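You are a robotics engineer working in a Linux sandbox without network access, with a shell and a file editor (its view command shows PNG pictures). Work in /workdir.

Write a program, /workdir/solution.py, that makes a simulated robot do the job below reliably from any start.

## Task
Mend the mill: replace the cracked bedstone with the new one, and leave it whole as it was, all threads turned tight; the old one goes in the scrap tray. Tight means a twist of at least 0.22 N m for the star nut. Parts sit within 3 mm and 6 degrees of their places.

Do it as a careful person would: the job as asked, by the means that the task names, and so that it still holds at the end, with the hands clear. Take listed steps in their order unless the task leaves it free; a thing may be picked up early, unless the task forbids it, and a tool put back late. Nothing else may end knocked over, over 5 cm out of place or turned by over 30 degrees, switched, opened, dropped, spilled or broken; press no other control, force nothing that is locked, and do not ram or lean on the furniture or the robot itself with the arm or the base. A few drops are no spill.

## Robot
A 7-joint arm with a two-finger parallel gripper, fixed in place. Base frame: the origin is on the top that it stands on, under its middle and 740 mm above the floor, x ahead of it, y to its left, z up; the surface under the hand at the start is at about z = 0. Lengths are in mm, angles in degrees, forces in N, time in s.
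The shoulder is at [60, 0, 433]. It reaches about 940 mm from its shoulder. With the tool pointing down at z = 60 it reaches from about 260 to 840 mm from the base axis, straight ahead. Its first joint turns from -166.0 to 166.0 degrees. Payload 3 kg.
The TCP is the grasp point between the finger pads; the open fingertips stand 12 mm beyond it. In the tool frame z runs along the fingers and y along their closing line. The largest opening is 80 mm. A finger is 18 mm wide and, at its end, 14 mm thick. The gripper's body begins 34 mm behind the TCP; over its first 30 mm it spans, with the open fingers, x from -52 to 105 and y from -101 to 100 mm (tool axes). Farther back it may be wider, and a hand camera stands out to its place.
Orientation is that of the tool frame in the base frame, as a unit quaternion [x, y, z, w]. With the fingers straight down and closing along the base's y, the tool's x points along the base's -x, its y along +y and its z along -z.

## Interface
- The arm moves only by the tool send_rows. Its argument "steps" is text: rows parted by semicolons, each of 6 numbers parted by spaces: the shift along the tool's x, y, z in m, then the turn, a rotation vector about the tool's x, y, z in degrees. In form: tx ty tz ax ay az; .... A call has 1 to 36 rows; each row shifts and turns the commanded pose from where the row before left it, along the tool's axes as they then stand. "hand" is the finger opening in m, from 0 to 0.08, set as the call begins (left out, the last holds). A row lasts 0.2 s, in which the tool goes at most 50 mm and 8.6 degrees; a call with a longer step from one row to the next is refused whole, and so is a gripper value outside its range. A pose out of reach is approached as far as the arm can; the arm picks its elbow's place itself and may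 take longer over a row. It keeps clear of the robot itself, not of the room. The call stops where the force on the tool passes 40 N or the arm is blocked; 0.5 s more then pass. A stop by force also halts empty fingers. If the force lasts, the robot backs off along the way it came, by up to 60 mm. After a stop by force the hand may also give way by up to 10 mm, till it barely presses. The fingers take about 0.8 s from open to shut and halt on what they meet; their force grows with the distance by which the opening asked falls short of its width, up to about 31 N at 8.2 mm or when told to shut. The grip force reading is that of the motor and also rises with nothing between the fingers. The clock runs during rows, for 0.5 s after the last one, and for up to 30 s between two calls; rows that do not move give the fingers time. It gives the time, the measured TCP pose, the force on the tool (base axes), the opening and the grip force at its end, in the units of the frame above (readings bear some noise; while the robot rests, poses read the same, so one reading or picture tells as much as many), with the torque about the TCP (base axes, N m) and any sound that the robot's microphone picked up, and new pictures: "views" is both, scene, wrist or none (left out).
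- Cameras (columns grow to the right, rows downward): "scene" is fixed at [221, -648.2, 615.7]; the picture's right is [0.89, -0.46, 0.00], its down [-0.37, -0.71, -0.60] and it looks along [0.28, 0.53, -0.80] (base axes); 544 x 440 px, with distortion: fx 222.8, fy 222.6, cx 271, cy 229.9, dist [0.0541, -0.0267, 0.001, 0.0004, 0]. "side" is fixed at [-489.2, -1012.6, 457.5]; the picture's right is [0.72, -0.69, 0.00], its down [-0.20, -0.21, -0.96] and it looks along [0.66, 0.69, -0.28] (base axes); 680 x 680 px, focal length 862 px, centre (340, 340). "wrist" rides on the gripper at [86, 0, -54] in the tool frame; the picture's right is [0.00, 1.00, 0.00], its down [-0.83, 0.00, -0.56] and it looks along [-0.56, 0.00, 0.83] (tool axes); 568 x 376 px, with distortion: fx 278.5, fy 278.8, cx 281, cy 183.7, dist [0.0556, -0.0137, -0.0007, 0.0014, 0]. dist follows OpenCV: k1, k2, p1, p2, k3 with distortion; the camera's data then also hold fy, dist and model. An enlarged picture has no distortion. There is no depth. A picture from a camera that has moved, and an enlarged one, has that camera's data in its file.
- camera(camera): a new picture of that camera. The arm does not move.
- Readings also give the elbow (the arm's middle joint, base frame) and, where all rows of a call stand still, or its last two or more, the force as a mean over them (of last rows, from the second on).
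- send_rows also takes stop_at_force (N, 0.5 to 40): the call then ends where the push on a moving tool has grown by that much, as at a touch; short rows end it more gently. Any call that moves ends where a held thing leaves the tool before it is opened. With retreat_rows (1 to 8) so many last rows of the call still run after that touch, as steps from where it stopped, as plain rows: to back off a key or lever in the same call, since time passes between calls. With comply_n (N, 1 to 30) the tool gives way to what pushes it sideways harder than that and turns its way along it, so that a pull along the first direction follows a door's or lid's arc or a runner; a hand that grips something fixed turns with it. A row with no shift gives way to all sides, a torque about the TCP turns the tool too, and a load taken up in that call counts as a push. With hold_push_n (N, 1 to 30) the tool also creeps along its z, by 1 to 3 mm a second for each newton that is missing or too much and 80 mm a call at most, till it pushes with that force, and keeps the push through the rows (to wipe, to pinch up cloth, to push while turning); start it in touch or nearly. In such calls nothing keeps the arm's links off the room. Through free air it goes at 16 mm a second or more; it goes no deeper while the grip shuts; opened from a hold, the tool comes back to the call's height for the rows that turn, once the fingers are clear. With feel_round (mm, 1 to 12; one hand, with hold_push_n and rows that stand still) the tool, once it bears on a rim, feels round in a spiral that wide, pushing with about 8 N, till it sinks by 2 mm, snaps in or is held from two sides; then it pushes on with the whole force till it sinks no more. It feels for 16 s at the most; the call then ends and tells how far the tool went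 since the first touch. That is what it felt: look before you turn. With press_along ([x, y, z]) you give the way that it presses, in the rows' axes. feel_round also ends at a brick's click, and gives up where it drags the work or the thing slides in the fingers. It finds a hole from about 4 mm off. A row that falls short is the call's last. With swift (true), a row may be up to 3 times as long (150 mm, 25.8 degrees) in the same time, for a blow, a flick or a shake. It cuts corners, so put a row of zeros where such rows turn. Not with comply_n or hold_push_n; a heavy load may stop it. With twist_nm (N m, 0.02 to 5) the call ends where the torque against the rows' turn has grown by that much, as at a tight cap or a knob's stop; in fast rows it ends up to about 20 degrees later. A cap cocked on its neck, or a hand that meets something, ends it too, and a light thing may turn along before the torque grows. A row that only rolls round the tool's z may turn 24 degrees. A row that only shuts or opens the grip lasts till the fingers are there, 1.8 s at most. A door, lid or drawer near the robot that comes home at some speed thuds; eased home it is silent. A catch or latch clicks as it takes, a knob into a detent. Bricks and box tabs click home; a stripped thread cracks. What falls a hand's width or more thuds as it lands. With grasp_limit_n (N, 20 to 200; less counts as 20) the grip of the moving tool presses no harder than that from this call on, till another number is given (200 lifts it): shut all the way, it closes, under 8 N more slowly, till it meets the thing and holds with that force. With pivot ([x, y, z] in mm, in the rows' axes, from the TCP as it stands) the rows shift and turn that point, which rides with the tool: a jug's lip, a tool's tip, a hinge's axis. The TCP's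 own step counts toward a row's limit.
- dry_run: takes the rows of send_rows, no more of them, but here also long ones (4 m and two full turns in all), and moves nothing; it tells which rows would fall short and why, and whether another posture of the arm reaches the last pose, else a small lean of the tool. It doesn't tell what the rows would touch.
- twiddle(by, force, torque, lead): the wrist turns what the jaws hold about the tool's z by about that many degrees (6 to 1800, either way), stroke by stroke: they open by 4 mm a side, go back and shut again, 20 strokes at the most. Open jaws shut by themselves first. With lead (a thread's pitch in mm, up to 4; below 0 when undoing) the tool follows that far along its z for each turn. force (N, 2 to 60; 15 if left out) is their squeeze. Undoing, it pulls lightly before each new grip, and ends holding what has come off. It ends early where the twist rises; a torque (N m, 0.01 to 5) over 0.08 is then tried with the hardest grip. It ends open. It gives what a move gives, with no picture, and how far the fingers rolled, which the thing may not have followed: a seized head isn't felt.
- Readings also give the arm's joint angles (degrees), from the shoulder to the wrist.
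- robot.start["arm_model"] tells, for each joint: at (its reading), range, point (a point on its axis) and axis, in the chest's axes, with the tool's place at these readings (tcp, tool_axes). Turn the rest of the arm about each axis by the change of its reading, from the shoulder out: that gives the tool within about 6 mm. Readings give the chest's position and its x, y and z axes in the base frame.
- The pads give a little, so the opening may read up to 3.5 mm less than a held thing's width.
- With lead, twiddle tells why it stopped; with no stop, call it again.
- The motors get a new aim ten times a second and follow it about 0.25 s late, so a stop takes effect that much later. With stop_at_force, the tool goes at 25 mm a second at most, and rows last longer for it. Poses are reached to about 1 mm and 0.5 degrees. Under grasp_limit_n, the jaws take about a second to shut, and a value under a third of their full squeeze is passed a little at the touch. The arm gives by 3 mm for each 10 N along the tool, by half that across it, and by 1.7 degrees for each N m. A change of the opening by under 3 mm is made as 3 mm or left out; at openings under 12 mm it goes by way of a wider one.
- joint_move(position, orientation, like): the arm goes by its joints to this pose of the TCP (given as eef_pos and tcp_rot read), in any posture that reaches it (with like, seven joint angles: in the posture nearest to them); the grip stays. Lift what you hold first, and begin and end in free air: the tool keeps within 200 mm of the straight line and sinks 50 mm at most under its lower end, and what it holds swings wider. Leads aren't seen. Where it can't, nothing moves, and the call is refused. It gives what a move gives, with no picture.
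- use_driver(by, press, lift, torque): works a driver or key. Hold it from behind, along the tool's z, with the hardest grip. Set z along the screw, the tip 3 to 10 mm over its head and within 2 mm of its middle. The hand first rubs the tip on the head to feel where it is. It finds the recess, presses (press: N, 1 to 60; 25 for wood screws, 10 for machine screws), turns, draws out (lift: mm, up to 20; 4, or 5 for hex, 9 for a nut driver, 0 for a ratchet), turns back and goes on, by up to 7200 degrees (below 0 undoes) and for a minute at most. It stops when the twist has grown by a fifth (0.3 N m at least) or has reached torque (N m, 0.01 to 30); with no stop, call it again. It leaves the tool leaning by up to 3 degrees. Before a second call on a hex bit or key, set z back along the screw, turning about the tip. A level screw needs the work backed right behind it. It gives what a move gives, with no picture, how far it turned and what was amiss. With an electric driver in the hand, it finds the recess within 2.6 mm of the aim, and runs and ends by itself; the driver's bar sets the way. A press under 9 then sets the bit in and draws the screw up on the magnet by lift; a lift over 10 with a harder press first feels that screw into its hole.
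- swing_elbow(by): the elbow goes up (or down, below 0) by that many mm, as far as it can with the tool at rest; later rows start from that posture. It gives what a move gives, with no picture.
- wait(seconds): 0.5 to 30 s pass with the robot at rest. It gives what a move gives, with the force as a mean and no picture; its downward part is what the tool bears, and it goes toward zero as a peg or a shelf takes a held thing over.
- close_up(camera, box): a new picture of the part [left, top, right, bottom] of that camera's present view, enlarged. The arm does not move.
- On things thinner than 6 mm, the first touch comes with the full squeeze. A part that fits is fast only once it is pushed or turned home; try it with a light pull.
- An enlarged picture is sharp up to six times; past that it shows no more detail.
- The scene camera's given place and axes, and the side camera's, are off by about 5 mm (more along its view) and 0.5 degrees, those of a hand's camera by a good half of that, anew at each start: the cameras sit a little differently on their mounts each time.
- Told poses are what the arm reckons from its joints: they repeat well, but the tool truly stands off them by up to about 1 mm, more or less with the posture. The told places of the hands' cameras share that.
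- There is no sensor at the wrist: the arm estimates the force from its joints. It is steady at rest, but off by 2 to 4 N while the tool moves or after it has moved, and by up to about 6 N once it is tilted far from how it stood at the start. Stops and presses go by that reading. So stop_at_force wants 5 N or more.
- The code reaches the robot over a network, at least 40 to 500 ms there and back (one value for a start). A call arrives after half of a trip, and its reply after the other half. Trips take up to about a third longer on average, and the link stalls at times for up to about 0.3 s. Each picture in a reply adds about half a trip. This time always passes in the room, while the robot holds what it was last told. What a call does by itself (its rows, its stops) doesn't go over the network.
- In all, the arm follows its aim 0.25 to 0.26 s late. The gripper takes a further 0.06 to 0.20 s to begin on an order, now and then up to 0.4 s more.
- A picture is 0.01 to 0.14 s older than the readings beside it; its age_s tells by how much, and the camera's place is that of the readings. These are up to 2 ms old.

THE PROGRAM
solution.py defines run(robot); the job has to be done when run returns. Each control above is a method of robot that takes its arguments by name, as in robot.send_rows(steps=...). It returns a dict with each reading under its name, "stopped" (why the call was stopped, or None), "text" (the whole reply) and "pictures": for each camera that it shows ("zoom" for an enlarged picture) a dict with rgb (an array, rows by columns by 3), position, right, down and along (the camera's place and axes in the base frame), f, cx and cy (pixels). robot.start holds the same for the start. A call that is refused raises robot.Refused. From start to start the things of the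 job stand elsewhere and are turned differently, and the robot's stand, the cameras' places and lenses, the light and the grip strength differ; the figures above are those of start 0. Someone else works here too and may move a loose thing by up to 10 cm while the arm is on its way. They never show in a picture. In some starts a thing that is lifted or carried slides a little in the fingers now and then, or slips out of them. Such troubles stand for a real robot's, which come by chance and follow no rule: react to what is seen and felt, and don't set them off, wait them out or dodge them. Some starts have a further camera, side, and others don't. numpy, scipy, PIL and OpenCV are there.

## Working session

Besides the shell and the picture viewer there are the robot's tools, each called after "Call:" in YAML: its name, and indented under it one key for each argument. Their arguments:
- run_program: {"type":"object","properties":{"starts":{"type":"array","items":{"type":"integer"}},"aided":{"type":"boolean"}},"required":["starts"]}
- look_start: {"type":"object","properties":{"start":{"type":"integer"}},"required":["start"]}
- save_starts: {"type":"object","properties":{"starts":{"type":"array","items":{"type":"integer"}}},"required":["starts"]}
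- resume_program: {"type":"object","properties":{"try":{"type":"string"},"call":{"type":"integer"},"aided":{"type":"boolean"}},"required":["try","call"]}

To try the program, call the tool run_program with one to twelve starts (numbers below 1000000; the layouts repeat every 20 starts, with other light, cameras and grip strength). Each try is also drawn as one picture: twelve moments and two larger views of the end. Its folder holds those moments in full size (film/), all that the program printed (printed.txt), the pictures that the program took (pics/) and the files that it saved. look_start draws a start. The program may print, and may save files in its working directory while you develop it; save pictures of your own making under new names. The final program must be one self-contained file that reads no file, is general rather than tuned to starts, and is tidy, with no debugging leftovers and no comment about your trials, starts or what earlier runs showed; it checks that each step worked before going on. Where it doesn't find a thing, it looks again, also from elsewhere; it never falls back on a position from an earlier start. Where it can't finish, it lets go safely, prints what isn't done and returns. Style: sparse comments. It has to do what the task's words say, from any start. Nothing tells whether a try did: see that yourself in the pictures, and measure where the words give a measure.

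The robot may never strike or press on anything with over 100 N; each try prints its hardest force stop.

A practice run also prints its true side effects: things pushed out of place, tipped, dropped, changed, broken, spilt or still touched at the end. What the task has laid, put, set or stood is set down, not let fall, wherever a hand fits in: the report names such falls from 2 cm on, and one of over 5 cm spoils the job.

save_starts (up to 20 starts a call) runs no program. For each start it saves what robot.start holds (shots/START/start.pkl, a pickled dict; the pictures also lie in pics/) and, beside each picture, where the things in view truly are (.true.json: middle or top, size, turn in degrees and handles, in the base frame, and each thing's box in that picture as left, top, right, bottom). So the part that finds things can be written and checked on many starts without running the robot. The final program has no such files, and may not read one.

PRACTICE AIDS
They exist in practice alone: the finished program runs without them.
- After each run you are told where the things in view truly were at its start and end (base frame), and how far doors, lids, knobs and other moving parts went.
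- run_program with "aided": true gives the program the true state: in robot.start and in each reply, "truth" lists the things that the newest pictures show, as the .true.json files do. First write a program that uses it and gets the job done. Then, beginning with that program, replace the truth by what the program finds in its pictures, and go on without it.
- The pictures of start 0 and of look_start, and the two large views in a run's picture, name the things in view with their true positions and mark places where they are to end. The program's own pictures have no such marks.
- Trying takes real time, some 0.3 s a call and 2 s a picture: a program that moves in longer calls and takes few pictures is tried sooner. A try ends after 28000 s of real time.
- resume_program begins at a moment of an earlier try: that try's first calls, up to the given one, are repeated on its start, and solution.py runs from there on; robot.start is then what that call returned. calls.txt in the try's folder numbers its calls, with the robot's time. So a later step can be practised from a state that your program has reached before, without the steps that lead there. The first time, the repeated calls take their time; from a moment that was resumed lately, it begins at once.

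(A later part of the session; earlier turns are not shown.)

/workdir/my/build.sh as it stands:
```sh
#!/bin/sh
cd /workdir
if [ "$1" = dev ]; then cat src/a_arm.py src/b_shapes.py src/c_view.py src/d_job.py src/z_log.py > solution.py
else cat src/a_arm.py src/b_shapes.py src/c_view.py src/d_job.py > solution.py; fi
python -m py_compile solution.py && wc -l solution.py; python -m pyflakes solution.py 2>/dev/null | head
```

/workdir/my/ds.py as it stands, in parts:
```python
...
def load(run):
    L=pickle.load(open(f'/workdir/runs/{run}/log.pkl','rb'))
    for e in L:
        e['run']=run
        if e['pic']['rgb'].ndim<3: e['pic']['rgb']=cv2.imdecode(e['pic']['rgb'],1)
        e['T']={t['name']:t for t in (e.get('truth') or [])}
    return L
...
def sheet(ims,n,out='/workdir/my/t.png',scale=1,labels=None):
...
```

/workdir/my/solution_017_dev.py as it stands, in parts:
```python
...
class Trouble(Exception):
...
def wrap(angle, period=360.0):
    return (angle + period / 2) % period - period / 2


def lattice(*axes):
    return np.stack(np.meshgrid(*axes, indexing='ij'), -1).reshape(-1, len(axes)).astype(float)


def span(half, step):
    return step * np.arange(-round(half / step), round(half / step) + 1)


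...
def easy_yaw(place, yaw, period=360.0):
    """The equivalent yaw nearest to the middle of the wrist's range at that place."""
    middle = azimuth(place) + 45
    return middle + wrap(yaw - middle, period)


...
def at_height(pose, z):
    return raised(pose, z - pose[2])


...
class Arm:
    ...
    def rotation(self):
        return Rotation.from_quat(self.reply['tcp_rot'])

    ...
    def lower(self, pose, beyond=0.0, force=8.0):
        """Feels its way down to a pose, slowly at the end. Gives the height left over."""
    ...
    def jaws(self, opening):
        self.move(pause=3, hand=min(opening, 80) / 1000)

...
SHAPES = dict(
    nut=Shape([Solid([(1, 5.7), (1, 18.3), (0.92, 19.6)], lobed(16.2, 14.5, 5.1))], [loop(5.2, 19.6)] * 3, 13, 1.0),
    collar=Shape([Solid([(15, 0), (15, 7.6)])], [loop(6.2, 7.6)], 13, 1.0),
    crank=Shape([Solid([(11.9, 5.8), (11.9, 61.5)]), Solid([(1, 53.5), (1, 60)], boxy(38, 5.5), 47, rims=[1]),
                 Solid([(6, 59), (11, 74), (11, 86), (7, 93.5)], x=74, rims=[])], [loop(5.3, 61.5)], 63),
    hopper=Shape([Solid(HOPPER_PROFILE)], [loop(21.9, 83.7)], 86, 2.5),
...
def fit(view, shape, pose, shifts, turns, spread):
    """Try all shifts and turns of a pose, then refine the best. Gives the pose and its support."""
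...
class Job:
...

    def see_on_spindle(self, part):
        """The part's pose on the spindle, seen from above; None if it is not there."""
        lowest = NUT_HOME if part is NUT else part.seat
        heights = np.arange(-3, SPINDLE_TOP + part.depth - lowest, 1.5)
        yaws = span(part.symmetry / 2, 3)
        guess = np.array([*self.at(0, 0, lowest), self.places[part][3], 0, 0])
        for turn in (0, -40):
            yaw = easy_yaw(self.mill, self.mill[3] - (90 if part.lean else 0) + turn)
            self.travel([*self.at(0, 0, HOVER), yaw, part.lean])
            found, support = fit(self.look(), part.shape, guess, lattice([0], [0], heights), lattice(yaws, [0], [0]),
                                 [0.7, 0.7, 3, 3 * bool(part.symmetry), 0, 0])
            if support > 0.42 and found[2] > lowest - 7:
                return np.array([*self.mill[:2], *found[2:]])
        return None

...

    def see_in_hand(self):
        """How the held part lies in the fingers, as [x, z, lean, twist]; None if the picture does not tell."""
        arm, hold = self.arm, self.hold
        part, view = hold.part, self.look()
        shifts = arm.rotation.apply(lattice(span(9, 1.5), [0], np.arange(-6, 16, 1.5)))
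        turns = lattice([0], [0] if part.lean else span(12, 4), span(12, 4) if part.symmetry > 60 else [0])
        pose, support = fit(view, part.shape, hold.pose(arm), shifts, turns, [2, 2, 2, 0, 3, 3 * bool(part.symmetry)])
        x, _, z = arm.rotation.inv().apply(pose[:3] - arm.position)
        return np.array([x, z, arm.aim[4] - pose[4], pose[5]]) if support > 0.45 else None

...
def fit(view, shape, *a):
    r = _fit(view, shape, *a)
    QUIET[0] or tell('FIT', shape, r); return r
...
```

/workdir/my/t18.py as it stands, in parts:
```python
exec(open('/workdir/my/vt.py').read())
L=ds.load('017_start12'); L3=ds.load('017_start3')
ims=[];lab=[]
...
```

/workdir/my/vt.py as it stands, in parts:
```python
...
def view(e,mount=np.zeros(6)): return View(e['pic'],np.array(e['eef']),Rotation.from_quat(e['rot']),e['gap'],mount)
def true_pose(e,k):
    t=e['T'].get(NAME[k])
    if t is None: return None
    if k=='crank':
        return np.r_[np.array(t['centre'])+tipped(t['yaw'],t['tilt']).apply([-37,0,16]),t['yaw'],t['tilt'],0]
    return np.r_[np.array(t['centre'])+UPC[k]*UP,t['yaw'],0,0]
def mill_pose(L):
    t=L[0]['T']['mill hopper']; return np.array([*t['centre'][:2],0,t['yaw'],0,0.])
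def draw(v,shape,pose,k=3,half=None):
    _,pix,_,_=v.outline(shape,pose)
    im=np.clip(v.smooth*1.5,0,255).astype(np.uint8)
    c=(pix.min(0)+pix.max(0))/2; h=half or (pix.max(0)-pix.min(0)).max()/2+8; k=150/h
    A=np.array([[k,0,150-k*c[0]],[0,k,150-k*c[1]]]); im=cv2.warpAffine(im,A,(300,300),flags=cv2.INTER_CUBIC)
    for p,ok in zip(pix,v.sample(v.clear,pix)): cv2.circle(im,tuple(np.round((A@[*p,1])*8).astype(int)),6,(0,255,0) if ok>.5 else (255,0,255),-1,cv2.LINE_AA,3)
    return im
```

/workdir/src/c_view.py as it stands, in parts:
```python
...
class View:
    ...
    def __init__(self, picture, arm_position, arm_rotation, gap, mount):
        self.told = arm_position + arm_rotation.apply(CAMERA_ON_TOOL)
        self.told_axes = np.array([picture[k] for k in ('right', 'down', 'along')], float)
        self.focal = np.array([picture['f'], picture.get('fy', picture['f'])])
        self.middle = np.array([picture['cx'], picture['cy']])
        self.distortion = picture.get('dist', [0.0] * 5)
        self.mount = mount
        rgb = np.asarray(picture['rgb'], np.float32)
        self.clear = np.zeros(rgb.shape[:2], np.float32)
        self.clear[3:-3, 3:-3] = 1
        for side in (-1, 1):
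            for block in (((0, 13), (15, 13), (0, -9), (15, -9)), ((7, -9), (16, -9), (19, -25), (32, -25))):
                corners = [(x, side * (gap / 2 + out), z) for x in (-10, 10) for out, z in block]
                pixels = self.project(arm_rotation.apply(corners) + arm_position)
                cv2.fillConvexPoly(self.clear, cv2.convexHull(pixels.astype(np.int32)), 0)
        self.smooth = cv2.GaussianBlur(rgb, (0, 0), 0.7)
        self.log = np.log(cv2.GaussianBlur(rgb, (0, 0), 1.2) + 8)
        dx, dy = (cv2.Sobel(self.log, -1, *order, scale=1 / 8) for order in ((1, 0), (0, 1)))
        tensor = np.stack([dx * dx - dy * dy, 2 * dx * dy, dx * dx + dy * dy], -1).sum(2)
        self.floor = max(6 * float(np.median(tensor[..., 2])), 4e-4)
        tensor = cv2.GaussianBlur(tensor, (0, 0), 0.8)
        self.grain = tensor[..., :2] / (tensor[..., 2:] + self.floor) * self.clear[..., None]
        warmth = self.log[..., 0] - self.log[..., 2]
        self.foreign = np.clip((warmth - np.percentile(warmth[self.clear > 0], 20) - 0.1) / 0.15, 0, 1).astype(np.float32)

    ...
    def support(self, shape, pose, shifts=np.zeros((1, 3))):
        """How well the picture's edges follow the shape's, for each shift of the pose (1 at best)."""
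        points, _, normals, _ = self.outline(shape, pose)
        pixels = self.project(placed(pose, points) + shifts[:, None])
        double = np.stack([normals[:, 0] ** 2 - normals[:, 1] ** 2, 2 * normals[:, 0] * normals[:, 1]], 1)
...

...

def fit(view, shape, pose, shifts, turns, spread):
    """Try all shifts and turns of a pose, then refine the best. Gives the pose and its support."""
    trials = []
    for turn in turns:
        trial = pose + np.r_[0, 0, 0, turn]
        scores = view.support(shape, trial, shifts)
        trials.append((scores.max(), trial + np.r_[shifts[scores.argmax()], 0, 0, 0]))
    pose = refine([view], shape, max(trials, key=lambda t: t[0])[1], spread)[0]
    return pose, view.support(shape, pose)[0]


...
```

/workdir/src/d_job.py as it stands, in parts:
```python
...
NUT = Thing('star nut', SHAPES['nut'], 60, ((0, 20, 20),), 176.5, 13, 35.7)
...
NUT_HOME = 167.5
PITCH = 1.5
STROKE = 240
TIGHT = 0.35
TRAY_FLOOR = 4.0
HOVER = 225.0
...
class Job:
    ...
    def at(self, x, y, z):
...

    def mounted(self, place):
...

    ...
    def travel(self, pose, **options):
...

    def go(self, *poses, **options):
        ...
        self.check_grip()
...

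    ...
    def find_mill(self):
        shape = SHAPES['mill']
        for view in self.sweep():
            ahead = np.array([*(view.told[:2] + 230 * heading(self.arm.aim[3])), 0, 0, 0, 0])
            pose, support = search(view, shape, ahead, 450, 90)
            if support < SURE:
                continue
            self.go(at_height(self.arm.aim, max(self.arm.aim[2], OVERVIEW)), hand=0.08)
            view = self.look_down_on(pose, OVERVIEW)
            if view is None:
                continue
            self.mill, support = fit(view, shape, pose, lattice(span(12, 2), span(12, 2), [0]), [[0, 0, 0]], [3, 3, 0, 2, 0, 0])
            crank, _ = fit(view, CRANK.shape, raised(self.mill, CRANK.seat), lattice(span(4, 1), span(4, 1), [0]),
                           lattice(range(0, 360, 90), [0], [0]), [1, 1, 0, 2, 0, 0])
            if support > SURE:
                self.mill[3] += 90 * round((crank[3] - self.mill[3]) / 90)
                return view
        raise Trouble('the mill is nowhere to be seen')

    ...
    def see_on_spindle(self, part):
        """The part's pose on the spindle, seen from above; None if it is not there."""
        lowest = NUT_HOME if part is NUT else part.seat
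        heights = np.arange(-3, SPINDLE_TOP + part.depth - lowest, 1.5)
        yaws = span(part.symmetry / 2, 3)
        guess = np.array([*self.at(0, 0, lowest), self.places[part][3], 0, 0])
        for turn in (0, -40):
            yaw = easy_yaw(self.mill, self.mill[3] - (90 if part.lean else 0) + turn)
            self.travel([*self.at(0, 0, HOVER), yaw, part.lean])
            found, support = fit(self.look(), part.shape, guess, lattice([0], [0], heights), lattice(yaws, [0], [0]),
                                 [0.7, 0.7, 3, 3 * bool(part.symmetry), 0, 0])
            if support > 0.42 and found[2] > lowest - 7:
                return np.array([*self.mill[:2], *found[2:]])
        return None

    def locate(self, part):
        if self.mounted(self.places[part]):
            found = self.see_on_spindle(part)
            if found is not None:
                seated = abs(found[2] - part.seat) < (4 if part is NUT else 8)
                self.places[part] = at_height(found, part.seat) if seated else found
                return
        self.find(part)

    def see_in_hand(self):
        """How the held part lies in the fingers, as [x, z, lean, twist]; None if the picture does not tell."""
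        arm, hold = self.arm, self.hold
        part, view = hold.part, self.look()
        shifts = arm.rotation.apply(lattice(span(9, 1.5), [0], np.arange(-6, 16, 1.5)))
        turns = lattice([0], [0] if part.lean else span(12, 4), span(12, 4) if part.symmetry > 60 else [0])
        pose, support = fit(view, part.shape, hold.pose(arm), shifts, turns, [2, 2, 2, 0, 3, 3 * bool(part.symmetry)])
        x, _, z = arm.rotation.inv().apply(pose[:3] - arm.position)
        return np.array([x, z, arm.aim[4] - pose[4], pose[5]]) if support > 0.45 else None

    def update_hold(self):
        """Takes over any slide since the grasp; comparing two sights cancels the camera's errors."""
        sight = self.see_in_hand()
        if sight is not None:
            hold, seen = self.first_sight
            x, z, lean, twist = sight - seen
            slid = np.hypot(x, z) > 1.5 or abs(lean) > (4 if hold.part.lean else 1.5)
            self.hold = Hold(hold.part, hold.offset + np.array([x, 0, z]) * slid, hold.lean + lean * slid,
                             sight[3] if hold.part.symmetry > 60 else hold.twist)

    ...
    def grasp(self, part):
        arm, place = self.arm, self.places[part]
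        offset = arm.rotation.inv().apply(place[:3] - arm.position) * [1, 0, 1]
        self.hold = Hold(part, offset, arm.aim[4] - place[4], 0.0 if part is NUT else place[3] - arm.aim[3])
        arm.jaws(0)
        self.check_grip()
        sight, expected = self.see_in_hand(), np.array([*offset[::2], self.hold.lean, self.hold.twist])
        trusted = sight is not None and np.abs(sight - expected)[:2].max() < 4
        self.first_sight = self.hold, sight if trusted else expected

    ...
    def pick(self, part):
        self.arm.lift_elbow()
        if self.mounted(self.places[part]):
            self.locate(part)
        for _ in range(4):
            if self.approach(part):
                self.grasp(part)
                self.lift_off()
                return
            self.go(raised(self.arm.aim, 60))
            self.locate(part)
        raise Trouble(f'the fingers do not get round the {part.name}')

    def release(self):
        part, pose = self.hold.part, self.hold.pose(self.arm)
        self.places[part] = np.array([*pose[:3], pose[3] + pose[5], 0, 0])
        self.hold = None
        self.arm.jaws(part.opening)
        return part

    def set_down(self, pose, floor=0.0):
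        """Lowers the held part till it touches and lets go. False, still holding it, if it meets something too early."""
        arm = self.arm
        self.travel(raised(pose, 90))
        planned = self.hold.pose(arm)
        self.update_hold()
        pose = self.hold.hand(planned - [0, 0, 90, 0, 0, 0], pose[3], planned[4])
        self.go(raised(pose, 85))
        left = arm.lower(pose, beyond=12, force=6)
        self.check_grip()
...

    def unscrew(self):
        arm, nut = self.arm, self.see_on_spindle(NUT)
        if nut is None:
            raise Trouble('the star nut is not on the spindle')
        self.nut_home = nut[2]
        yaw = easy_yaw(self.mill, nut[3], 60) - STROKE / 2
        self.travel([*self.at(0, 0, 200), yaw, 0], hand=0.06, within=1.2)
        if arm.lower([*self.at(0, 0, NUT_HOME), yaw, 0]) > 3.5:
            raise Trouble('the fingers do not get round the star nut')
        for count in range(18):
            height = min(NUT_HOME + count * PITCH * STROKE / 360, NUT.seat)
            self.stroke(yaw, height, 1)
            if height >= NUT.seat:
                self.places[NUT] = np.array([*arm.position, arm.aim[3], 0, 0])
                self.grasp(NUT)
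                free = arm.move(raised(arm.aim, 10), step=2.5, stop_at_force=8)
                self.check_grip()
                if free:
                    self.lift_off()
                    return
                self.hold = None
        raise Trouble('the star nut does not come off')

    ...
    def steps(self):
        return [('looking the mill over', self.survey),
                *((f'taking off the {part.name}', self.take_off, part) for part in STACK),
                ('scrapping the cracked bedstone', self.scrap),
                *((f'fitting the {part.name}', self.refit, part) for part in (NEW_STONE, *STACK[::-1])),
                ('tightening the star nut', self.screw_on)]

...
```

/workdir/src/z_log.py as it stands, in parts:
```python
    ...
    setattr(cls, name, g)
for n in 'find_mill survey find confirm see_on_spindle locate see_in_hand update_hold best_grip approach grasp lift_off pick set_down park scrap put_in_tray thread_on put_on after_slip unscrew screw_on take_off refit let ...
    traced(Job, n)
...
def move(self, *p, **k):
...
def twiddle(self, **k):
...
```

View /workdir/my/t.png

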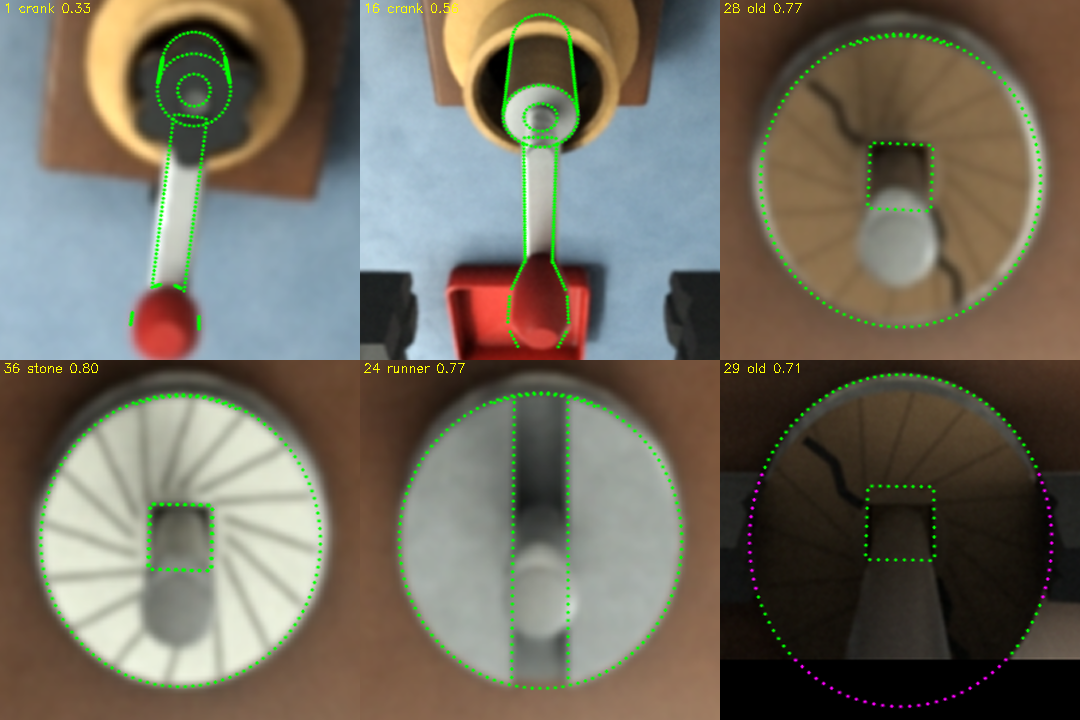

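```bash
cd /workdir && cat > my/t19.py <<'EOF'
exec(open('/workdir/my/vt.py').read())
L=ds.load('017_start12'); L3=ds.load('017_start3')
for L_ in (L,L3):
  M=mill_pose(L_)
  for i,e in enumerate(L_):
    if e['tag']=='see_on_spindle':
        v=view(e,e['mount']); k,p,s=e['fits'][-1]; t=true_pose(e,k)
        out=[]
        for sp in (.7,.3,.1):
            g=p.copy(); g[:2]=L_[5]['fits'][0][1][:2] if 0 else MILL[:2] if 'MILL' in G else M[:2]+[-.3,0]
            q,su=fit(v,SHAPES[k],g,lattice([0],[0],span(6,1.5)),[[0,0,0]],[sp,sp,3,3,0,0]); out.append(f'{q[2]-t[2]:5.1f} {su:.2f}')
        print(i,k,out)
ims=[];lab=[]
for i,e in enumerate(L3):
    if e['tag']=='see_in_hand' and e['fits'][-1][0] in('nut',):
        v=view(e,e['mount']); k,p,s=e['fits'][-1]; t=true_pose(e,k); t[3]=p[3]
        q,su=fit(v,SHAPES[k],t,lattice(span(2,1),span(2,1),span(2,1)),[[0,0,0]],[2,2,2,0,3,3])
        print(i,round(s,2),round(su,2),np.round(q-t,1))
        ims+=[draw(v,SHAPES[k],p,half=90),draw(v,SHAPES[k],t,half=90)];lab+=[i,'true']
ds.sheet(ims,4,labels=lab,scale=.9)
EOF
python my/t19.py
```

```text
8 nut ['  0.8 0.69', '  0.7 0.69', '  0.4 0.69']
12 collar [' -0.6 0.69', ' -0.3 0.69', ' -0.0 0.69']
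16 crank ['  2.0 0.55', '  1.1 0.56', '  0.3 0.57']
20 hopper [' -0.3 0.84', ' -0.2 0.84', '  0.4 0.83']
24 runner [' -1.1 0.77', ' -1.3 0.77', ' -2.9 0.75']
28 old ['  2.5 0.76', '  2.9 0.77', '  2.5 0.77']
36 stone ['  1.9 0.80', '  1.5 0.79', '  0.1 0.79']
43 runner [' -0.6 0.74', ' -0.9 0.74', ' -2.0 0.72']
47 hopper [' -0.5 0.84', '  0.3 0.83', '  1.7 0.82']
51 crank ['  2.9 0.53', '  1.7 0.54', '  0.7 0.55']
55 collar [' -0.7 0.69', ' -0.8 0.69', ' -0.9 0.69']
59 nut ['  0.8 0.72', '  0.8 0.72', '  0.6 0.72']
60 nut ['  0.8 0.65', '  0.8 0.65', '  0.7 0.65']
8 nut ['  0.5 0.70', '  0.5 0.70', '  0.4 0.69']
12 collar [' -0.5 0.68', '  0.3 0.68', '  0.5 0.68']
16 crank ['  2.0 0.57', '  1.2 0.57', '  0.4 0.58']
20 hopper [' -0.4 0.84', ' -0.4 0.84', '  0.0 0.84']
24 runner [' -1.7 0.81', ' -1.8 0.81', ' -2.1 0.81']
28 old ['  4.5 0.75', '  3.8 0.75', '  3.2 0.75']
36 stone ['  1.6 0.79', '  1.4 0.79', '  1.0 0.79']
40 runner [' -1.5 0.76', ' -1.4 0.76', ' -0.9 0.77']
44 hopper [' -0.7 0.84', ' -0.7 0.84', ' -1.1 0.84']
48 crank ['  1.1 0.64', '  0.6 0.65', ' -0.1 0.66']
52 collar [' -1.0 0.69', ' -0.4 0.69', ' -0.2 0.68']
56 nut ['  0.6 0.73', '  0.5 0.73', '  0.4 0.73']
57 nut ['  0.5 0.64', '  0.4 0.64', '  0.4 0.64']
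9 0.57 0.57 [ 0.6 -0.3  0.1  0.   1.   0.3]
10 0.74 0.74 [-0.3  0.9  0.5  0.   0.7  0.5]
54 0.68 0.62 [-1.4 -0.5  0.3  0.   0.4  1. ]
55 0.73 0.73 [-1.7  0.3  0.7  0.   0.8 -0.4]
```

View /workdir/my/t.png

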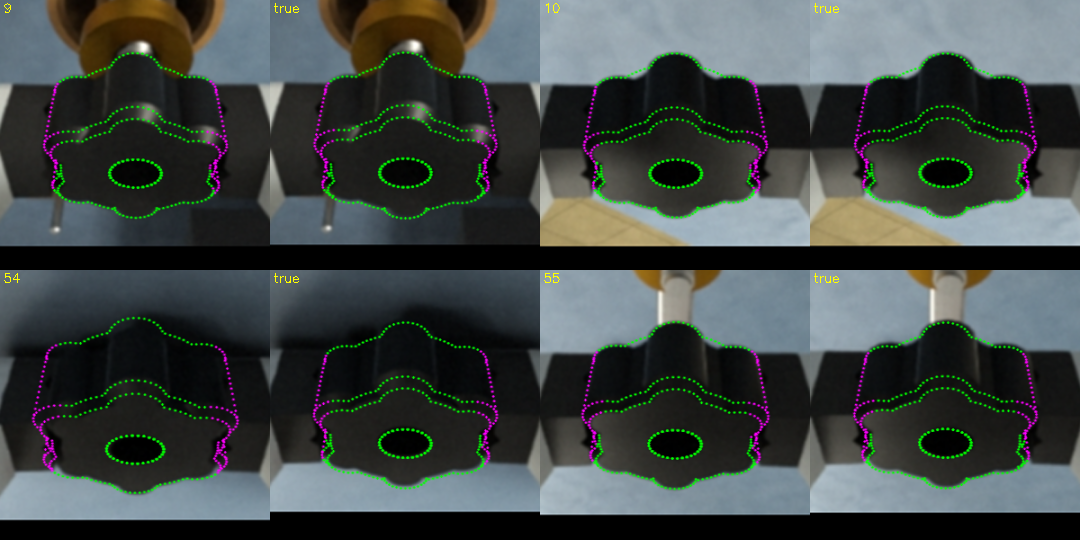

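```bash
cd /workdir && python - <<'EOF'
import re
p='src/c_view.py'; s=open(p).read()
s=s.replace("""        self.floor = max(6 * float(np.median(tensor[..., 2])), 4e-4)
""","""        floor = max(6 * float(np.median(tensor[..., 2])), 4e-4)
""").replace("+ self.floor)","+ floor)")
s=s.replace('''def fit(view, shape, pose, shifts, turns, spread):
    """Try all shifts and turns of a pose, then refine the best. Gives the pose and its support."""''','''def fit(view, shape, pose, shifts, turns, spread, toll=0.0):
    """Tries all shifts (at a toll for each mm) and turns of a pose and refines the best. Gives the pose and its support."""''')
s=s.replace("scores = view.support(shape, trial, shifts)\n","scores = view.support(shape, trial, shifts) - toll * np.linalg.norm(shifts, axis=1)\n")
open(p,'w').write(s)

p='src/d_job.py'; s=open(p).read()
def rep(a,b):
    global s
    assert s.count(a)==1,(s.count(a),a)
    s=s.replace(a,b)
rep("TIGHT = 0.35\n","SNUG = 0.33\nTIGHT = 0.45\n")
rep("self.mill[3] += 90 * round((crank[3] - self.mill[3]) / 90)","self.mill[3] = wrap(self.mill[3] + 90 * round((crank[3] - self.mill[3]) / 90))")
rep("self.travel([*self.at(0, 0, HOVER), yaw, part.lean])","self.travel([*self.at(0, 0, HOVER), yaw, 0])")
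rep("[0.7, 0.7, 3, 3 * bool(part.symmetry), 0, 0])","[0.3, 0.3, 3, 3 * bool(part.symmetry), 0, 0])")
rep("seated = abs(found[2] - part.seat) < (4 if part is NUT else 8)","seated = abs(found[2] - part.seat) < (4 if part is NUT else 5)")
rep("def see_in_hand(self):","def see_in_hand(self, slide):")
rep("""        shifts = arm.rotation.apply(lattice(span(9, 1.5), [0], np.arange(-6, 16, 1.5)))
""","""        shifts = arm.rotation.apply(lattice(span(min(slide, 9), 1.5), [0], np.arange(-min(slide, 6), slide + 1, 1.5)))
""")
rep("[2, 2, 2, 0, 3, 3 * bool(part.symmetry)])\n","[2, 2, 2, 0, 3, 3 * bool(part.symmetry)], 0.01)\n")
rep("""        sight = self.see_in_hand()
        if sight is not None:""","""        sight = self.see_in_hand(15)
        if sight is not None:""")
rep("""        sight, expected = self.see_in_hand(), np.array([*offset[::2], self.hold.lean, self.hold.twist])
        trusted = sight is not None and np.abs(sight - expected)[:2].max() < 4
""","""        expected = np.array([*offset[::2], self.hold.lean, self.hold.twist])
        sight = None if self.mounted(place) else self.see_in_hand(3)
        trusted = sight is not None and np.all(np.abs(sight - expected)[:3] < 4)
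""")
rep("""    def unscrew(self):
        arm, nut = self.arm, self.see_on_spindle(NUT)
        if nut is None:
            raise Trouble('the star nut is not on the spindle')
        self.nut_home = nut[2]
        yaw = easy_yaw(self.mill, nut[3], 60) - STROKE / 2
        self.travel([*self.at(0, 0, 200), yaw, 0], hand=0.06, within=1.2)
        if arm.lower([*self.at(0, 0, NUT_HOME), yaw, 0]) > 3.5:
            raise Trouble('the fingers do not get round the star nut')
        for count in range(18):
""","""    def reach_nut(self, turn):
        \"\"\"Brings the open fingers round the seated nut, square to its lobes. Gives the nut's height.\"\"\"
        nut = self.see_on_spindle(NUT)
        if nut is None:
            raise Trouble('the star nut is not on the spindle')
        yaw = easy_yaw(self.mill, nut[3], 60) + turn
        self.travel([*self.at(0, 0, 200), yaw, 0], hand=0.06, within=1.2)
        if self.arm.lower([*self.at(0, 0, NUT_HOME), yaw, 0]) > 3.5:
            raise Trouble('the fingers do not get round the star nut')
        return nut[2]

    def unscrew(self):
        arm = self.arm
        self.nut_home = self.reach_nut(-STROKE / 2)
        yaw = arm.aim[3]
        for count in range(18):
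""")
rep("""        for _ in range(4):
            tight = 'torque asked for' in arm.twiddle(by=720, force=20, lead=PITCH, torque=TIGHT)
            if tight:
                break
        arm.jaws(50)
        self.go([*arm.aim[:3], easy_yaw(self.mill, self.mill[3]), 0])
        nut = self.see_on_spindle(NUT)
        if not tight or nut is None or abs(nut[2] - self.nut_home) > 1.5:
            raise Trouble('the star nut does not go home')
        return True
""","""        for _ in range(4):
            if 'torque asked for' in arm.twiddle(by=720, force=20, lead=PITCH, torque=SNUG):
                break
        arm.jaws(50)
        self.go([*arm.aim[:3], easy_yaw(self.mill, self.mill[3]), 0])
        return True

    def twist_at(self, yaw):
        self.arm.move([*self.arm.aim[:3], yaw, 0], pause=2)
        return self.arm.reply['wrist_torque'][2]

    def tighten(self):
        \"\"\"Turns the nut by single degrees until the mean twist is well over that of the free wrist.\"\"\"
        arm = self.arm
        if abs(self.reach_nut(8) - self.nut_home) > 1.5:
            raise Trouble('the star nut does not go home')
        yaw = arm.aim[3] - 8
        twists = [np.mean([self.twist_at(yaw + turn) for turn in (4, 2, 1, 0)])] * 6
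        arm.jaws(0)
        while np.mean(twists[-6:]) - twists[0] < TIGHT and len(twists) < 50:
            twists.append(self.twist_at(arm.aim[3] - 1))
        arm.jaws(50)
        self.go(at_height(arm.aim, HOVER))
        return np.mean(twists[-6:]) - twists[0] >= TIGHT
""")
rep("""                ('tightening the star nut', self.screw_on)]""","""                ('screwing the star nut down', self.screw_on),
                ('tightening the star nut', self.tighten)]""")
open(p,'w').write(s)
p='src/z_log.py'; s=open(p).read()
s=s.replace("unscrew screw_on","unscrew screw_on tighten twist_at")
open(p,'w').write(s)
EOF
my/build.sh dev
```

```text
1140 solution.py
```

Call:
run_program:
  starts: [100,101,102,104,105,106,107,109,110,114,115,116]
  aided: true

```text
start 100: the program ran to its end; ended at 765 s after 392 calls; force stops 0; side effects: none; picture: runs/019_start100/film.png
truly, at the start (base frame, mm): new bedstone middle [43.0, -472.0, 9.0], turned 65.0 degrees; runner stone middle [158.0, -350.0, 81.0], turned -90.0 degrees; mill hopper middle [158.0, -350.0, 92.0], turned -90.0 degrees; mill crank middle [158.0, -387.0, 132.0], turned -90.0 degrees; brass collar middle [158.0, -350.0, 150.0], turned -90.0 degrees; star nut middle [158.0, -350.0, 164.0], turned -90.0 degrees; scrap tray top [165.0, -588.0, 4.0], turned 97.0 degrees; leaflet middle [385.0, -441.0, 133.0], turned -95.0 degrees; scrap tray middle [165.0, -588.0, 13.0], turned 97.0 degrees
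truly, at the end (base frame, mm): new bedstone middle [158.0, -350.0, 64.0], turned 90.0 degrees; runner stone middle [158.0, -350.0, 82.0], turned -90.0 degrees; mill hopper middle [157.0, -349.0, 92.0], turned -90.0 degrees; mill crank middle [158.0, -386.0, 132.0], turned -90.0 degrees; brass collar middle [158.0, -350.0, 150.0], turned -92.0 degrees; star nut middle [158.0, -350.0, 164.0], turned -106.0 degrees; cracked bedstone middle [165.0, -589.0, 13.0], turned -128.0 degrees; scrap tray top [165.0, -588.0, 4.0], turned 97.0 degrees; leaflet middle [385.0, -441.0, 133.0], turned -95.0 degrees; scrap tray middle [165.0, -588.0, 13.0], turned 97.0 degrees; peg board middle [228.0, -60.0, 27.0], turned -90.0 degrees
The mill is mended.

start 101: the program ran to its end; ended at 740 s after 391 calls; force stops 0; side effects: none; picture: runs/019_start101/film.png
truly, at the start (base frame, mm): new bedstone middle [668.0, 52.0, 9.0], turned -93.0 degrees; runner stone middle [500.0, 158.0, 81.0], turned 0.0 degrees; mill hopper middle [500.0, 158.0, 92.0], turned 0.0 degrees; mill crank middle [537.0, 158.0, 132.0], turned 0.0 degrees; brass collar middle [500.0, 158.0, 150.0], turned 0.0 degrees; star nut middle [500.0, 158.0, 164.0], turned 0.0 degrees; scrap tray top [810.0, 138.0, 4.0], turned 0.0 degrees; leaflet middle [434.0, 439.0, 133.0], turned 8.0 degrees
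truly, at the end (base frame, mm): new bedstone middle [500.0, 158.0, 64.0], turned -89.0 degrees; runner stone middle [499.0, 158.0, 82.0], turned 1.0 degrees; mill hopper middle [501.0, 158.0, 92.0], turned 0.0 degrees; mill crank middle [536.0, 160.0, 132.0], turned 2.0 degrees; brass collar middle [499.0, 158.0, 150.0], turned -5.0 degrees; star nut middle [500.0, 158.0, 164.0], turned -19.0 degrees; cracked bedstone middle [807.0, 138.0, 13.0], turned -136.0 degrees; scrap tray top [811.0, 138.0, 4.0], turned 0.0 degrees; leaflet middle [434.0, 439.0, 133.0], turned 8.0 degrees; peg board middle [210.0, 228.0, 27.0], turned 0.0 degrees; scrap tray middle [811.0, 138.0, 13.0], turned 0.0 degrees
The mill is mended.

start 102: the program ran to its end; ended at 639 s after 386 calls; force stops 0; side effects: none; picture: runs/019_start102/film.png
truly, at the start (base frame, mm): new bedstone middle [647.0, 8.0, 9.0], turned 52.0 degrees; runner stone middle [550.0, 108.0, 81.0], turned 0.0 degrees; mill hopper middle [550.0, 108.0, 92.0], turned 0.0 degrees; mill crank middle [587.0, 108.0, 132.0], turned 0.0 degrees; brass collar middle [550.0, 108.0, 150.0], turned 0.0 degrees; star nut middle [550.0, 108.0, 164.0], turned 0.0 degrees; scrap tray top [788.0, 81.0, 4.0], turned 144.0 degrees
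truly, at the end (base frame, mm): new bedstone middle [550.0, 108.0, 64.0], turned 91.0 degrees; runner stone middle [550.0, 108.0, 82.0], turned 0.0 degrees; mill hopper middle [551.0, 108.0, 92.0], turned 3.0 degrees; mill crank middle [587.0, 108.0, 132.0], turned 0.0 degrees; brass collar middle [550.0, 108.0, 150.0], turned 0.0 degrees; star nut middle [550.0, 108.0, 164.0], turned -23.0 degrees; cracked bedstone middle [791.0, 83.0, 13.0], turned -171.0 degrees; scrap tray top [788.0, 81.0, 4.0], turned 144.0 degrees; leaflet middle [516.0, 364.0, 133.0], turned 2.0 degrees; scrap tray middle [788.0, 81.0, 13.0], turned 144.0 degrees; peg board middle [260.0, 178.0, 27.0], turned 0.0 degrees
The mill is mended.

start 104: the program ran to its end; ended at 712 s after 420 calls; force stops 0; side effects: none; picture: runs/019_start104/film.png
truly, at the start (base frame, mm): new bedstone middle [600.0, -84.0, 9.0], turned 120.0 degrees; mill hopper middle [450.0, 58.0, 92.0], turned 0.0 degrees; mill crank middle [487.0, 58.0, 132.0], turned 0.0 degrees; brass collar middle [450.0, 58.0, 150.0], turned 0.0 degrees; star nut middle [450.0, 58.0, 164.0], turned 0.0 degrees; scrap tray top [760.0, 38.0, 4.0], turned 0.0 degrees
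truly, at the end (base frame, mm): new bedstone middle [450.0, 58.0, 64.0], turned -180.0 degrees; runner stone middle [450.0, 58.0, 82.0], turned 0.0 degrees; mill hopper middle [450.0, 58.0, 92.0], turned -10.0 degrees; mill crank middle [486.0, 58.0, 132.0], turned 0.0 degrees; brass collar middle [449.0, 58.0, 150.0], turned 6.0 degrees; star nut middle [450.0, 58.0, 164.0], turned -143.0 degrees; cracked bedstone middle [758.0, 41.0, 13.0], turned -135.0 degrees; scrap tray top [761.0, 38.0, 4.0], turned 0.0 degrees; leaflet middle [416.0, 351.0, 133.0], turned 11.0 degrees; peg board middle [160.0, 128.0, 27.0], turned 0.0 degrees; scrap tray middle [761.0, 38.0, 13.0], turned 0.0 degrees
The mill is mended.

start 105: the program ran to its end; ended at 696 s after 403 calls; force stops 1, the hardest at 40 N; side effects: none; picture: runs/019_start105/film.png
truly, at the start (base frame, mm): new bedstone middle [497.0, -553.0, 9.0], turned 37.0 degrees; mill hopper middle [465.0, -313.0, 92.0], turned -45.0 degrees; mill crank middle [491.0, -339.0, 132.0], turned -45.0 degrees; brass collar middle [465.0, -313.0, 150.0], turned -45.0 degrees; star nut middle [465.0, -313.0, 164.0], turned -45.0 degrees; scrap tray top [670.0, -546.0, 4.0], turned -45.0 degrees
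truly, at the end (base frame, mm): new bedstone middle [465.0, -313.0, 64.0], turned 135.0 degrees; runner stone middle [465.0, -313.0, 82.0], turned -45.0 degrees; mill hopper middle [465.0, -313.0, 92.0], turned -43.0 degrees; mill crank middle [490.0, -339.0, 132.0], turned -47.0 degrees; brass collar middle [465.0, -312.0, 150.0], turned -45.0 degrees; star nut middle [465.0, -313.0, 164.0], turned -70.0 degrees; cracked bedstone middle [670.0, -544.0, 13.0], turned -180.0 degrees; scrap tray top [671.0, -546.0, 4.0], turned -45.0 degrees; leaflet middle [576.0, -88.0, 133.0], turned -45.0 degrees; peg board middle [310.0, -58.0, 27.0], turned -45.0 degrees; scrap tray middle [671.0, -546.0, 13.0], turned -45.0 degrees
The mill is mended.

start 106: the program ran to its end; ended at 834 s after 418 calls; force stops 0; side effects: none; picture: runs/019_start106/film.png
truly, at the start (base frame, mm): new bedstone middle [681.0, 5.0, 9.0], turned 130.0 degrees; mill hopper middle [550.0, 158.0, 92.0], turned 0.0 degrees; mill crank middle [587.0, 158.0, 132.0], turned 0.0 degrees; brass collar middle [550.0, 158.0, 150.0], turned 0.0 degrees; star nut middle [550.0, 158.0, 164.0], turned 0.0 degrees; scrap tray top [860.0, 138.0, 4.0], turned 0.0 degrees
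truly, at the end (base frame, mm): new bedstone middle [550.0, 158.0, 64.0], turned 90.0 degrees; runner stone middle [550.0, 158.0, 82.0], turned 0.0 degrees; mill hopper middle [550.0, 158.0, 92.0], turned 0.0 degrees; mill crank middle [587.0, 158.0, 132.0], turned -1.0 degrees; brass collar middle [550.0, 158.0, 150.0], turned 0.0 degrees; star nut middle [550.0, 158.0, 164.0], turned -23.0 degrees; cracked bedstone middle [860.0, 140.0, 13.0], turned -135.0 degrees; scrap tray top [860.0, 138.0, 4.0], turned 0.0 degrees; leaflet middle [570.0, 409.0, 133.0], turned 2.0 degrees; peg board middle [260.0, 228.0, 27.0], turned 0.0 degrees; scrap tray middle [860.0, 138.0, 13.0], turned 0.0 degrees
The mill is mended.

start 107: the program ran to its end; ended at 703 s after 384 calls; force stops 1, the hardest at 40 N; side effects: none; picture: runs/019_start107/film.png
truly, at the start (base frame, mm): new bedstone middle [579.0, 115.0, 9.0], turned -26.0 degrees; runner stone middle [450.0, 58.0, 81.0], turned 0.0 degrees; mill hopper middle [450.0, 58.0, 92.0], turned 0.0 degrees; mill crank middle [487.0, 58.0, 132.0], turned 0.0 degrees; brass collar middle [450.0, 58.0, 150.0], turned 0.0 degrees; star nut middle [450.0, 58.0, 164.0], turned 0.0 degrees; scrap tray top [760.0, 38.0, 4.0], turned 0.0 degrees
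truly, at the end (base frame, mm): new bedstone middle [450.0, 58.0, 64.0], turned -90.0 degrees; runner stone middle [450.0, 58.0, 82.0], turned 0.0 degrees; mill hopper middle [450.0, 58.0, 92.0], turned -5.0 degrees; mill crank middle [486.0, 58.0, 132.0], turned -1.0 degrees; brass collar middle [449.0, 58.0, 150.0], turned 3.0 degrees; star nut middle [450.0, 58.0, 164.0], turned -24.0 degrees; cracked bedstone middle [759.0, 38.0, 13.0], turned -135.0 degrees; scrap tray top [760.0, 38.0, 4.0], turned 0.0 degrees; leaflet middle [358.0, 328.0, 133.0], turned -2.0 degrees; peg board middle [160.0, 128.0, 27.0], turned 0.0 degrees; scrap tray middle [760.0, 38.0, 13.0], turned 0.0 degrees
The mill is mended.

start 109: the program ran to its end; ended at 704 s after 425 calls; force stops 0; side effects: none; picture: runs/019_start109/film.png
truly, at the start (base frame, mm): new bedstone middle [635.0, -14.0, 9.0], turned 142.0 degrees; runner stone middle [450.0, 108.0, 81.0], turned 0.0 degrees; mill hopper middle [450.0, 108.0, 92.0], turned 0.0 degrees; mill crank middle [487.0, 108.0, 132.0], turned 0.0 degrees; brass collar middle [450.0, 108.0, 150.0], turned 0.0 degrees; star nut middle [450.0, 108.0, 164.0], turned 0.0 degrees; scrap tray top [668.0, 127.0, 4.0], turned 152.0 degrees; leaflet middle [363.0, 367.0, 133.0], turned 11.0 degrees; scrap tray middle [668.0, 127.0, 13.0], turned 152.0 degrees
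truly, at the end (base frame, mm): new bedstone middle [450.0, 109.0, 64.0], turned -180.0 degrees; runner stone middle [450.0, 108.0, 82.0], turned 0.0 degrees; mill hopper middle [451.0, 108.0, 92.0], turned 5.0 degrees; mill crank middle [486.0, 108.0, 132.0], turned 0.0 degrees; brass collar middle [450.0, 108.0, 150.0], turned -1.0 degrees; star nut middle [450.0, 108.0, 164.0], turned -16.0 degrees; cracked bedstone middle [671.0, 128.0, 13.0], turned 107.0 degrees; scrap tray top [668.0, 127.0, 4.0], turned 152.0 degrees; leaflet middle [363.0, 367.0, 133.0], turned 11.0 degrees; scrap tray middle [668.0, 127.0, 13.0], turned 152.0 degrees; peg board middle [160.0, 178.0, 27.0], turned 0.0 degrees
The mill is mended.

start 110: the program ran to its end; ended at 722 s after 389 calls; force stops 0; side effects: none; picture: runs/019_start110/film.png
truly, at the start (base frame, mm): new bedstone middle [670.0, 93.0, 9.0], turned -153.0 degrees; mill hopper middle [500.0, 158.0, 92.0], turned 0.0 degrees; mill crank middle [537.0, 158.0, 132.0], turned 0.0 degrees; brass collar middle [500.0, 158.0, 150.0], turned 0.0 degrees; star nut middle [500.0, 158.0, 164.0], turned 0.0 degrees; scrap tray top [810.0, 138.0, 4.0], turned 0.0 degrees; peg board middle [210.0, 228.0, 27.0], turned 0.0 degrees
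truly, at the end (base frame, mm): new bedstone middle [500.0, 158.0, 64.0], turned -180.0 degrees; runner stone middle [500.0, 158.0, 82.0], turned 0.0 degrees; mill hopper middle [500.0, 158.0, 92.0], turned 0.0 degrees; mill crank middle [536.0, 158.0, 132.0], turned 0.0 degrees; brass collar middle [500.0, 158.0, 150.0], turned 0.0 degrees; star nut middle [500.0, 158.0, 164.0], turned -23.0 degrees; cracked bedstone middle [810.0, 139.0, 13.0], turned -135.0 degrees; scrap tray top [810.0, 138.0, 4.0], turned 0.0 degrees; leaflet middle [570.0, 455.0, 133.0], turned 12.0 degrees; peg board middle [210.0, 228.0, 27.0], turned 0.0 degrees; scrap tray middle [810.0, 138.0, 13.0], turned 0.0 degrees
The mill is mended.

start 114: the program ran to its end; ended at 656 s after 390 calls; force stops 0; side effects: none; picture: runs/019_start114/film.png
truly, at the start (base frame, mm): new bedstone middle [591.0, 137.0, 9.0], turned 67.0 degrees; runner stone middle [350.0, 108.0, 81.0], turned 0.0 degrees; mill hopper middle [350.0, 108.0, 92.0], turned 0.0 degrees; mill crank middle [387.0, 108.0, 132.0], turned 0.0 degrees; brass collar middle [350.0, 108.0, 150.0], turned 0.0 degrees; star nut middle [350.0, 108.0, 164.0], turned 0.0 degrees; scrap tray top [585.0, -18.0, 4.0], turned -80.0 degrees; leaflet middle [297.0, 401.0, 133.0], turned -13.0 degrees
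truly, at the end (base frame, mm): new bedstone middle [350.0, 108.0, 64.0], turned -90.0 degrees; runner stone middle [350.0, 108.0, 82.0], turned 0.0 degrees; mill hopper middle [349.0, 108.0, 92.0], turned 0.0 degrees; mill crank middle [386.0, 107.0, 132.0], turned 0.0 degrees; brass collar middle [350.0, 108.0, 150.0], turned -3.0 degrees; star nut middle [350.0, 108.0, 164.0], turned -16.0 degrees; cracked bedstone middle [582.0, -18.0, 13.0], turned -34.0 degrees; scrap tray top [585.0, -18.0, 4.0], turned -80.0 degrees; leaflet middle [297.0, 401.0, 133.0], turned -13.0 degrees; scrap tray middle [585.0, -18.0, 13.0], turned -80.0 degrees; peg board middle [60.0, 178.0, 27.0], turned 0.0 degrees
The mill is mended.

start 115: the program ran to its end; ended at 322 s after 198 calls; force stops 0; side effects: none; picture: runs/019_start115/film.png
truly, at the start (base frame, mm): new bedstone middle [450.0, 15.0, 9.0], turned 105.0 degrees; runner stone middle [450.0, 158.0, 81.0], turned 0.0 degrees; mill hopper middle [450.0, 158.0, 92.0], turned 0.0 degrees; mill crank middle [487.0, 158.0, 132.0], turned 0.0 degrees; brass collar middle [450.0, 158.0, 150.0], turned 0.0 degrees; star nut middle [450.0, 158.0, 164.0], turned 0.0 degrees; scrap tray top [760.0, 138.0, 4.0], turned 0.0 degrees; leaflet middle [542.0, 384.0, 133.0], turned 6.0 degrees
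truly, at the end (base frame, mm): 
Stopped: the arm does not reach where it has to go. Not done: fitting the new bedstone, fitting the runner stone, fitting the hopper, fitting the crank, fitting the collar, fitting the star nut, screwing the star nut down, tightening the star nut.

start 116: the program ran to its end; ended at 719 s after 389 calls; force stops 0; side effects: none; picture: runs/019_start116/film.png
truly, at the start (base frame, mm): new bedstone middle [421.0, -404.0, 9.0], turned -120.0 degrees; runner stone middle [501.0, -277.0, 81.0], turned -45.0 degrees; mill hopper middle [501.0, -277.0, 92.0], turned -45.0 degrees; mill crank middle [526.0, -303.0, 132.0], turned -45.0 degrees; brass collar middle [501.0, -277.0, 150.0], turned -45.0 degrees; star nut middle [501.0, -277.0, 164.0], turned -45.0 degrees; scrap tray top [706.0, -511.0, 4.0], turned -45.0 degrees; leaflet middle [677.0, -107.0, 133.0], turned -48.0 degrees; peg board middle [345.0, -23.0, 27.0], turned -45.0 degrees
truly, at the end (base frame, mm): new bedstone middle [500.0, -277.0, 64.0], turned -135.0 degrees; runner stone middle [500.0, -278.0, 82.0], turned -45.0 degrees; mill hopper middle [500.0, -278.0, 92.0], turned -45.0 degrees; mill crank middle [526.0, -303.0, 132.0], turned -46.0 degrees; brass collar middle [500.0, -277.0, 150.0], turned -47.0 degrees; star nut middle [501.0, -277.0, 164.0], turned -4.0 degrees; cracked bedstone middle [703.0, -511.0, 13.0], turned 180.0 degrees; scrap tray top [706.0, -511.0, 4.0], turned -45.0 degrees; leaflet middle [677.0, -107.0, 133.0], turned -48.0 degrees; peg board middle [345.0, -23.0, 27.0], turned -45.0 degrees; scrap tray middle [706.0, -511.0, 13.0], turned -45.0 degrees
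The mill is mended.
```

```bash
cd /workdir; tail -42 runs/019_start115/trace.txt | cut -c1-190
```

```text
      > update_hold
        > see_in_hand 15
          293s views [756.5,138.3,119.4,225.3,33.0] e [-0.3,0.6,-1.0] F [0.6,0.3,-0.5] Tz 0.21 gap 54.6 j3 43.3 
          PIC 23
          FIT old [756.2,139.5,113.4,225.3,-12.4,89.9] support 0.86 
        < see_in_hand [-2.4,4.4,45.4,89.9] 
      < update_hold None Hold([-2.4,0.0,4.4],45.4,89.9)
      294s move [756.3,139.1,118.9,225.3,33.4] e [0.4,0.7,-1.0] F [-0.5,0.3,1.0] Tz 0.2 gap 54.6 j3 43.5 
      298s stop_at_force [756.3,139.1,39.9,225.3,33.4] e [0.5,0.3,-0.4] F [-0.8,-1.1,-3.1] Tz 0.33 gap 54.6 j3 38.6 
      300s step,stop_at_force [756.3,139.1,32.4,225.3,33.4] e [0.6,0.3,0.0] F [-1.8,-1.0,0.3] Tz 0.14 gap 54.6 j3 38.4 stopped in row 5: the force on the tool changed by as much a
      301s pause,hand [756.3,139.1,32.4,225.3,33.4] e [0.7,0.3,0.8] F [-0.9,-0.9,0.4] Tz 0.11 gap 79.8 j3 38.5 
      302s step [756.3,139.1,72.4,225.3,33.4] e [-0.4,0.8,-0.1] F [0.3,1.1,1.0] Tz 0.27 gap 79.8 j3 40.2 
      303s move [756.3,139.1,132.4,225.3,33.4] e [0.3,0.4,-0.2] F [-0.4,0.0,1.8] Tz 0.14 gap 79.8 j3 44.7 
      304s views [756.3,139.1,132.4,225.3,33.4] e [0.3,0.3,0.3] F [-1.1,-1.0,1.6] Tz 0.27 gap 79.8 j3 44.7 
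      PIC 24
      > confirm cracked bedstone .
        FIT old [756.4,138.0,24.0,313.7,0.0,0.0] support 0.86 
      < confirm True [756.4,138.0,24.0,313.7,0.0,0.0]
    < set_down True 
    305s views [756.3,139.1,132.4,225.3,33.4] e [0.3,0.3,0.2] F [-0.9,-1.1,1.6] Tz 0.28 gap 79.8 j3 44.7 
    PIC 25
    > confirm scrap tray .
      FIT tray [759.7,139.0,0.0,0.6,0.0,0.0] support 0.90 
    < confirm True [759.7,139.0,0.0,0.6,0.0,0.0]
  < put_in_tray None 
< scrap True 
> refit new bedstone
  > pick new bedstone
    > approach new bedstone
      > best_grip new bedstone
      < best_grip [449.5,14.9,20.0,225.0,45.0] 
      309s hand [449.5,14.9,225.0,225.0,45.0] e [0.3,0.6,0.6] F [1.1,2.5,1.3] Tz 0.07 gap 79.8 j3 42.6 
      310s hand [449.5,14.9,110.0,225.0,45.0] e [1.2,-0.3,65.9] F [-0.9,-0.2,-0.1] Tz 0.21 gap 79.8 j3 30.2 
      312s hand [449.5,14.9,110.0,225.0,45.0] e [1.4,-1.3,61.7] F [-1.1,1.2,1.4] Tz 0.14 gap 79.8 j3 29.5 
      314s hand [449.5,14.9,110.0,225.0,45.0] e [2.7,-2.5,52.2] F [-0.3,-0.6,2.1] Tz 0.27 gap 79.8 j3 27.1 
    <! approach Trouble('the arm does not reach where it has to go')
  <! pick Trouble('the arm does not reach where it has to go')
<! refit Trouble('the arm does not reach where it has to go')
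> let_go
  316s pause,hand [452.2,12.4,162.2,226.1,44.7] e [0.2,-1.2,1.1] F [0.8,-0.3,1.9] Tz 0.32 gap 79.8 j3 27.0 
  322s stop_at_force [452.2,12.4,275.0,226.1,44.7] e [-0.3,0.4,-0.3] F [0.4,0.4,-1.5] Tz 0.02 gap 79.8 j3 53.7 
< let_go None 
```

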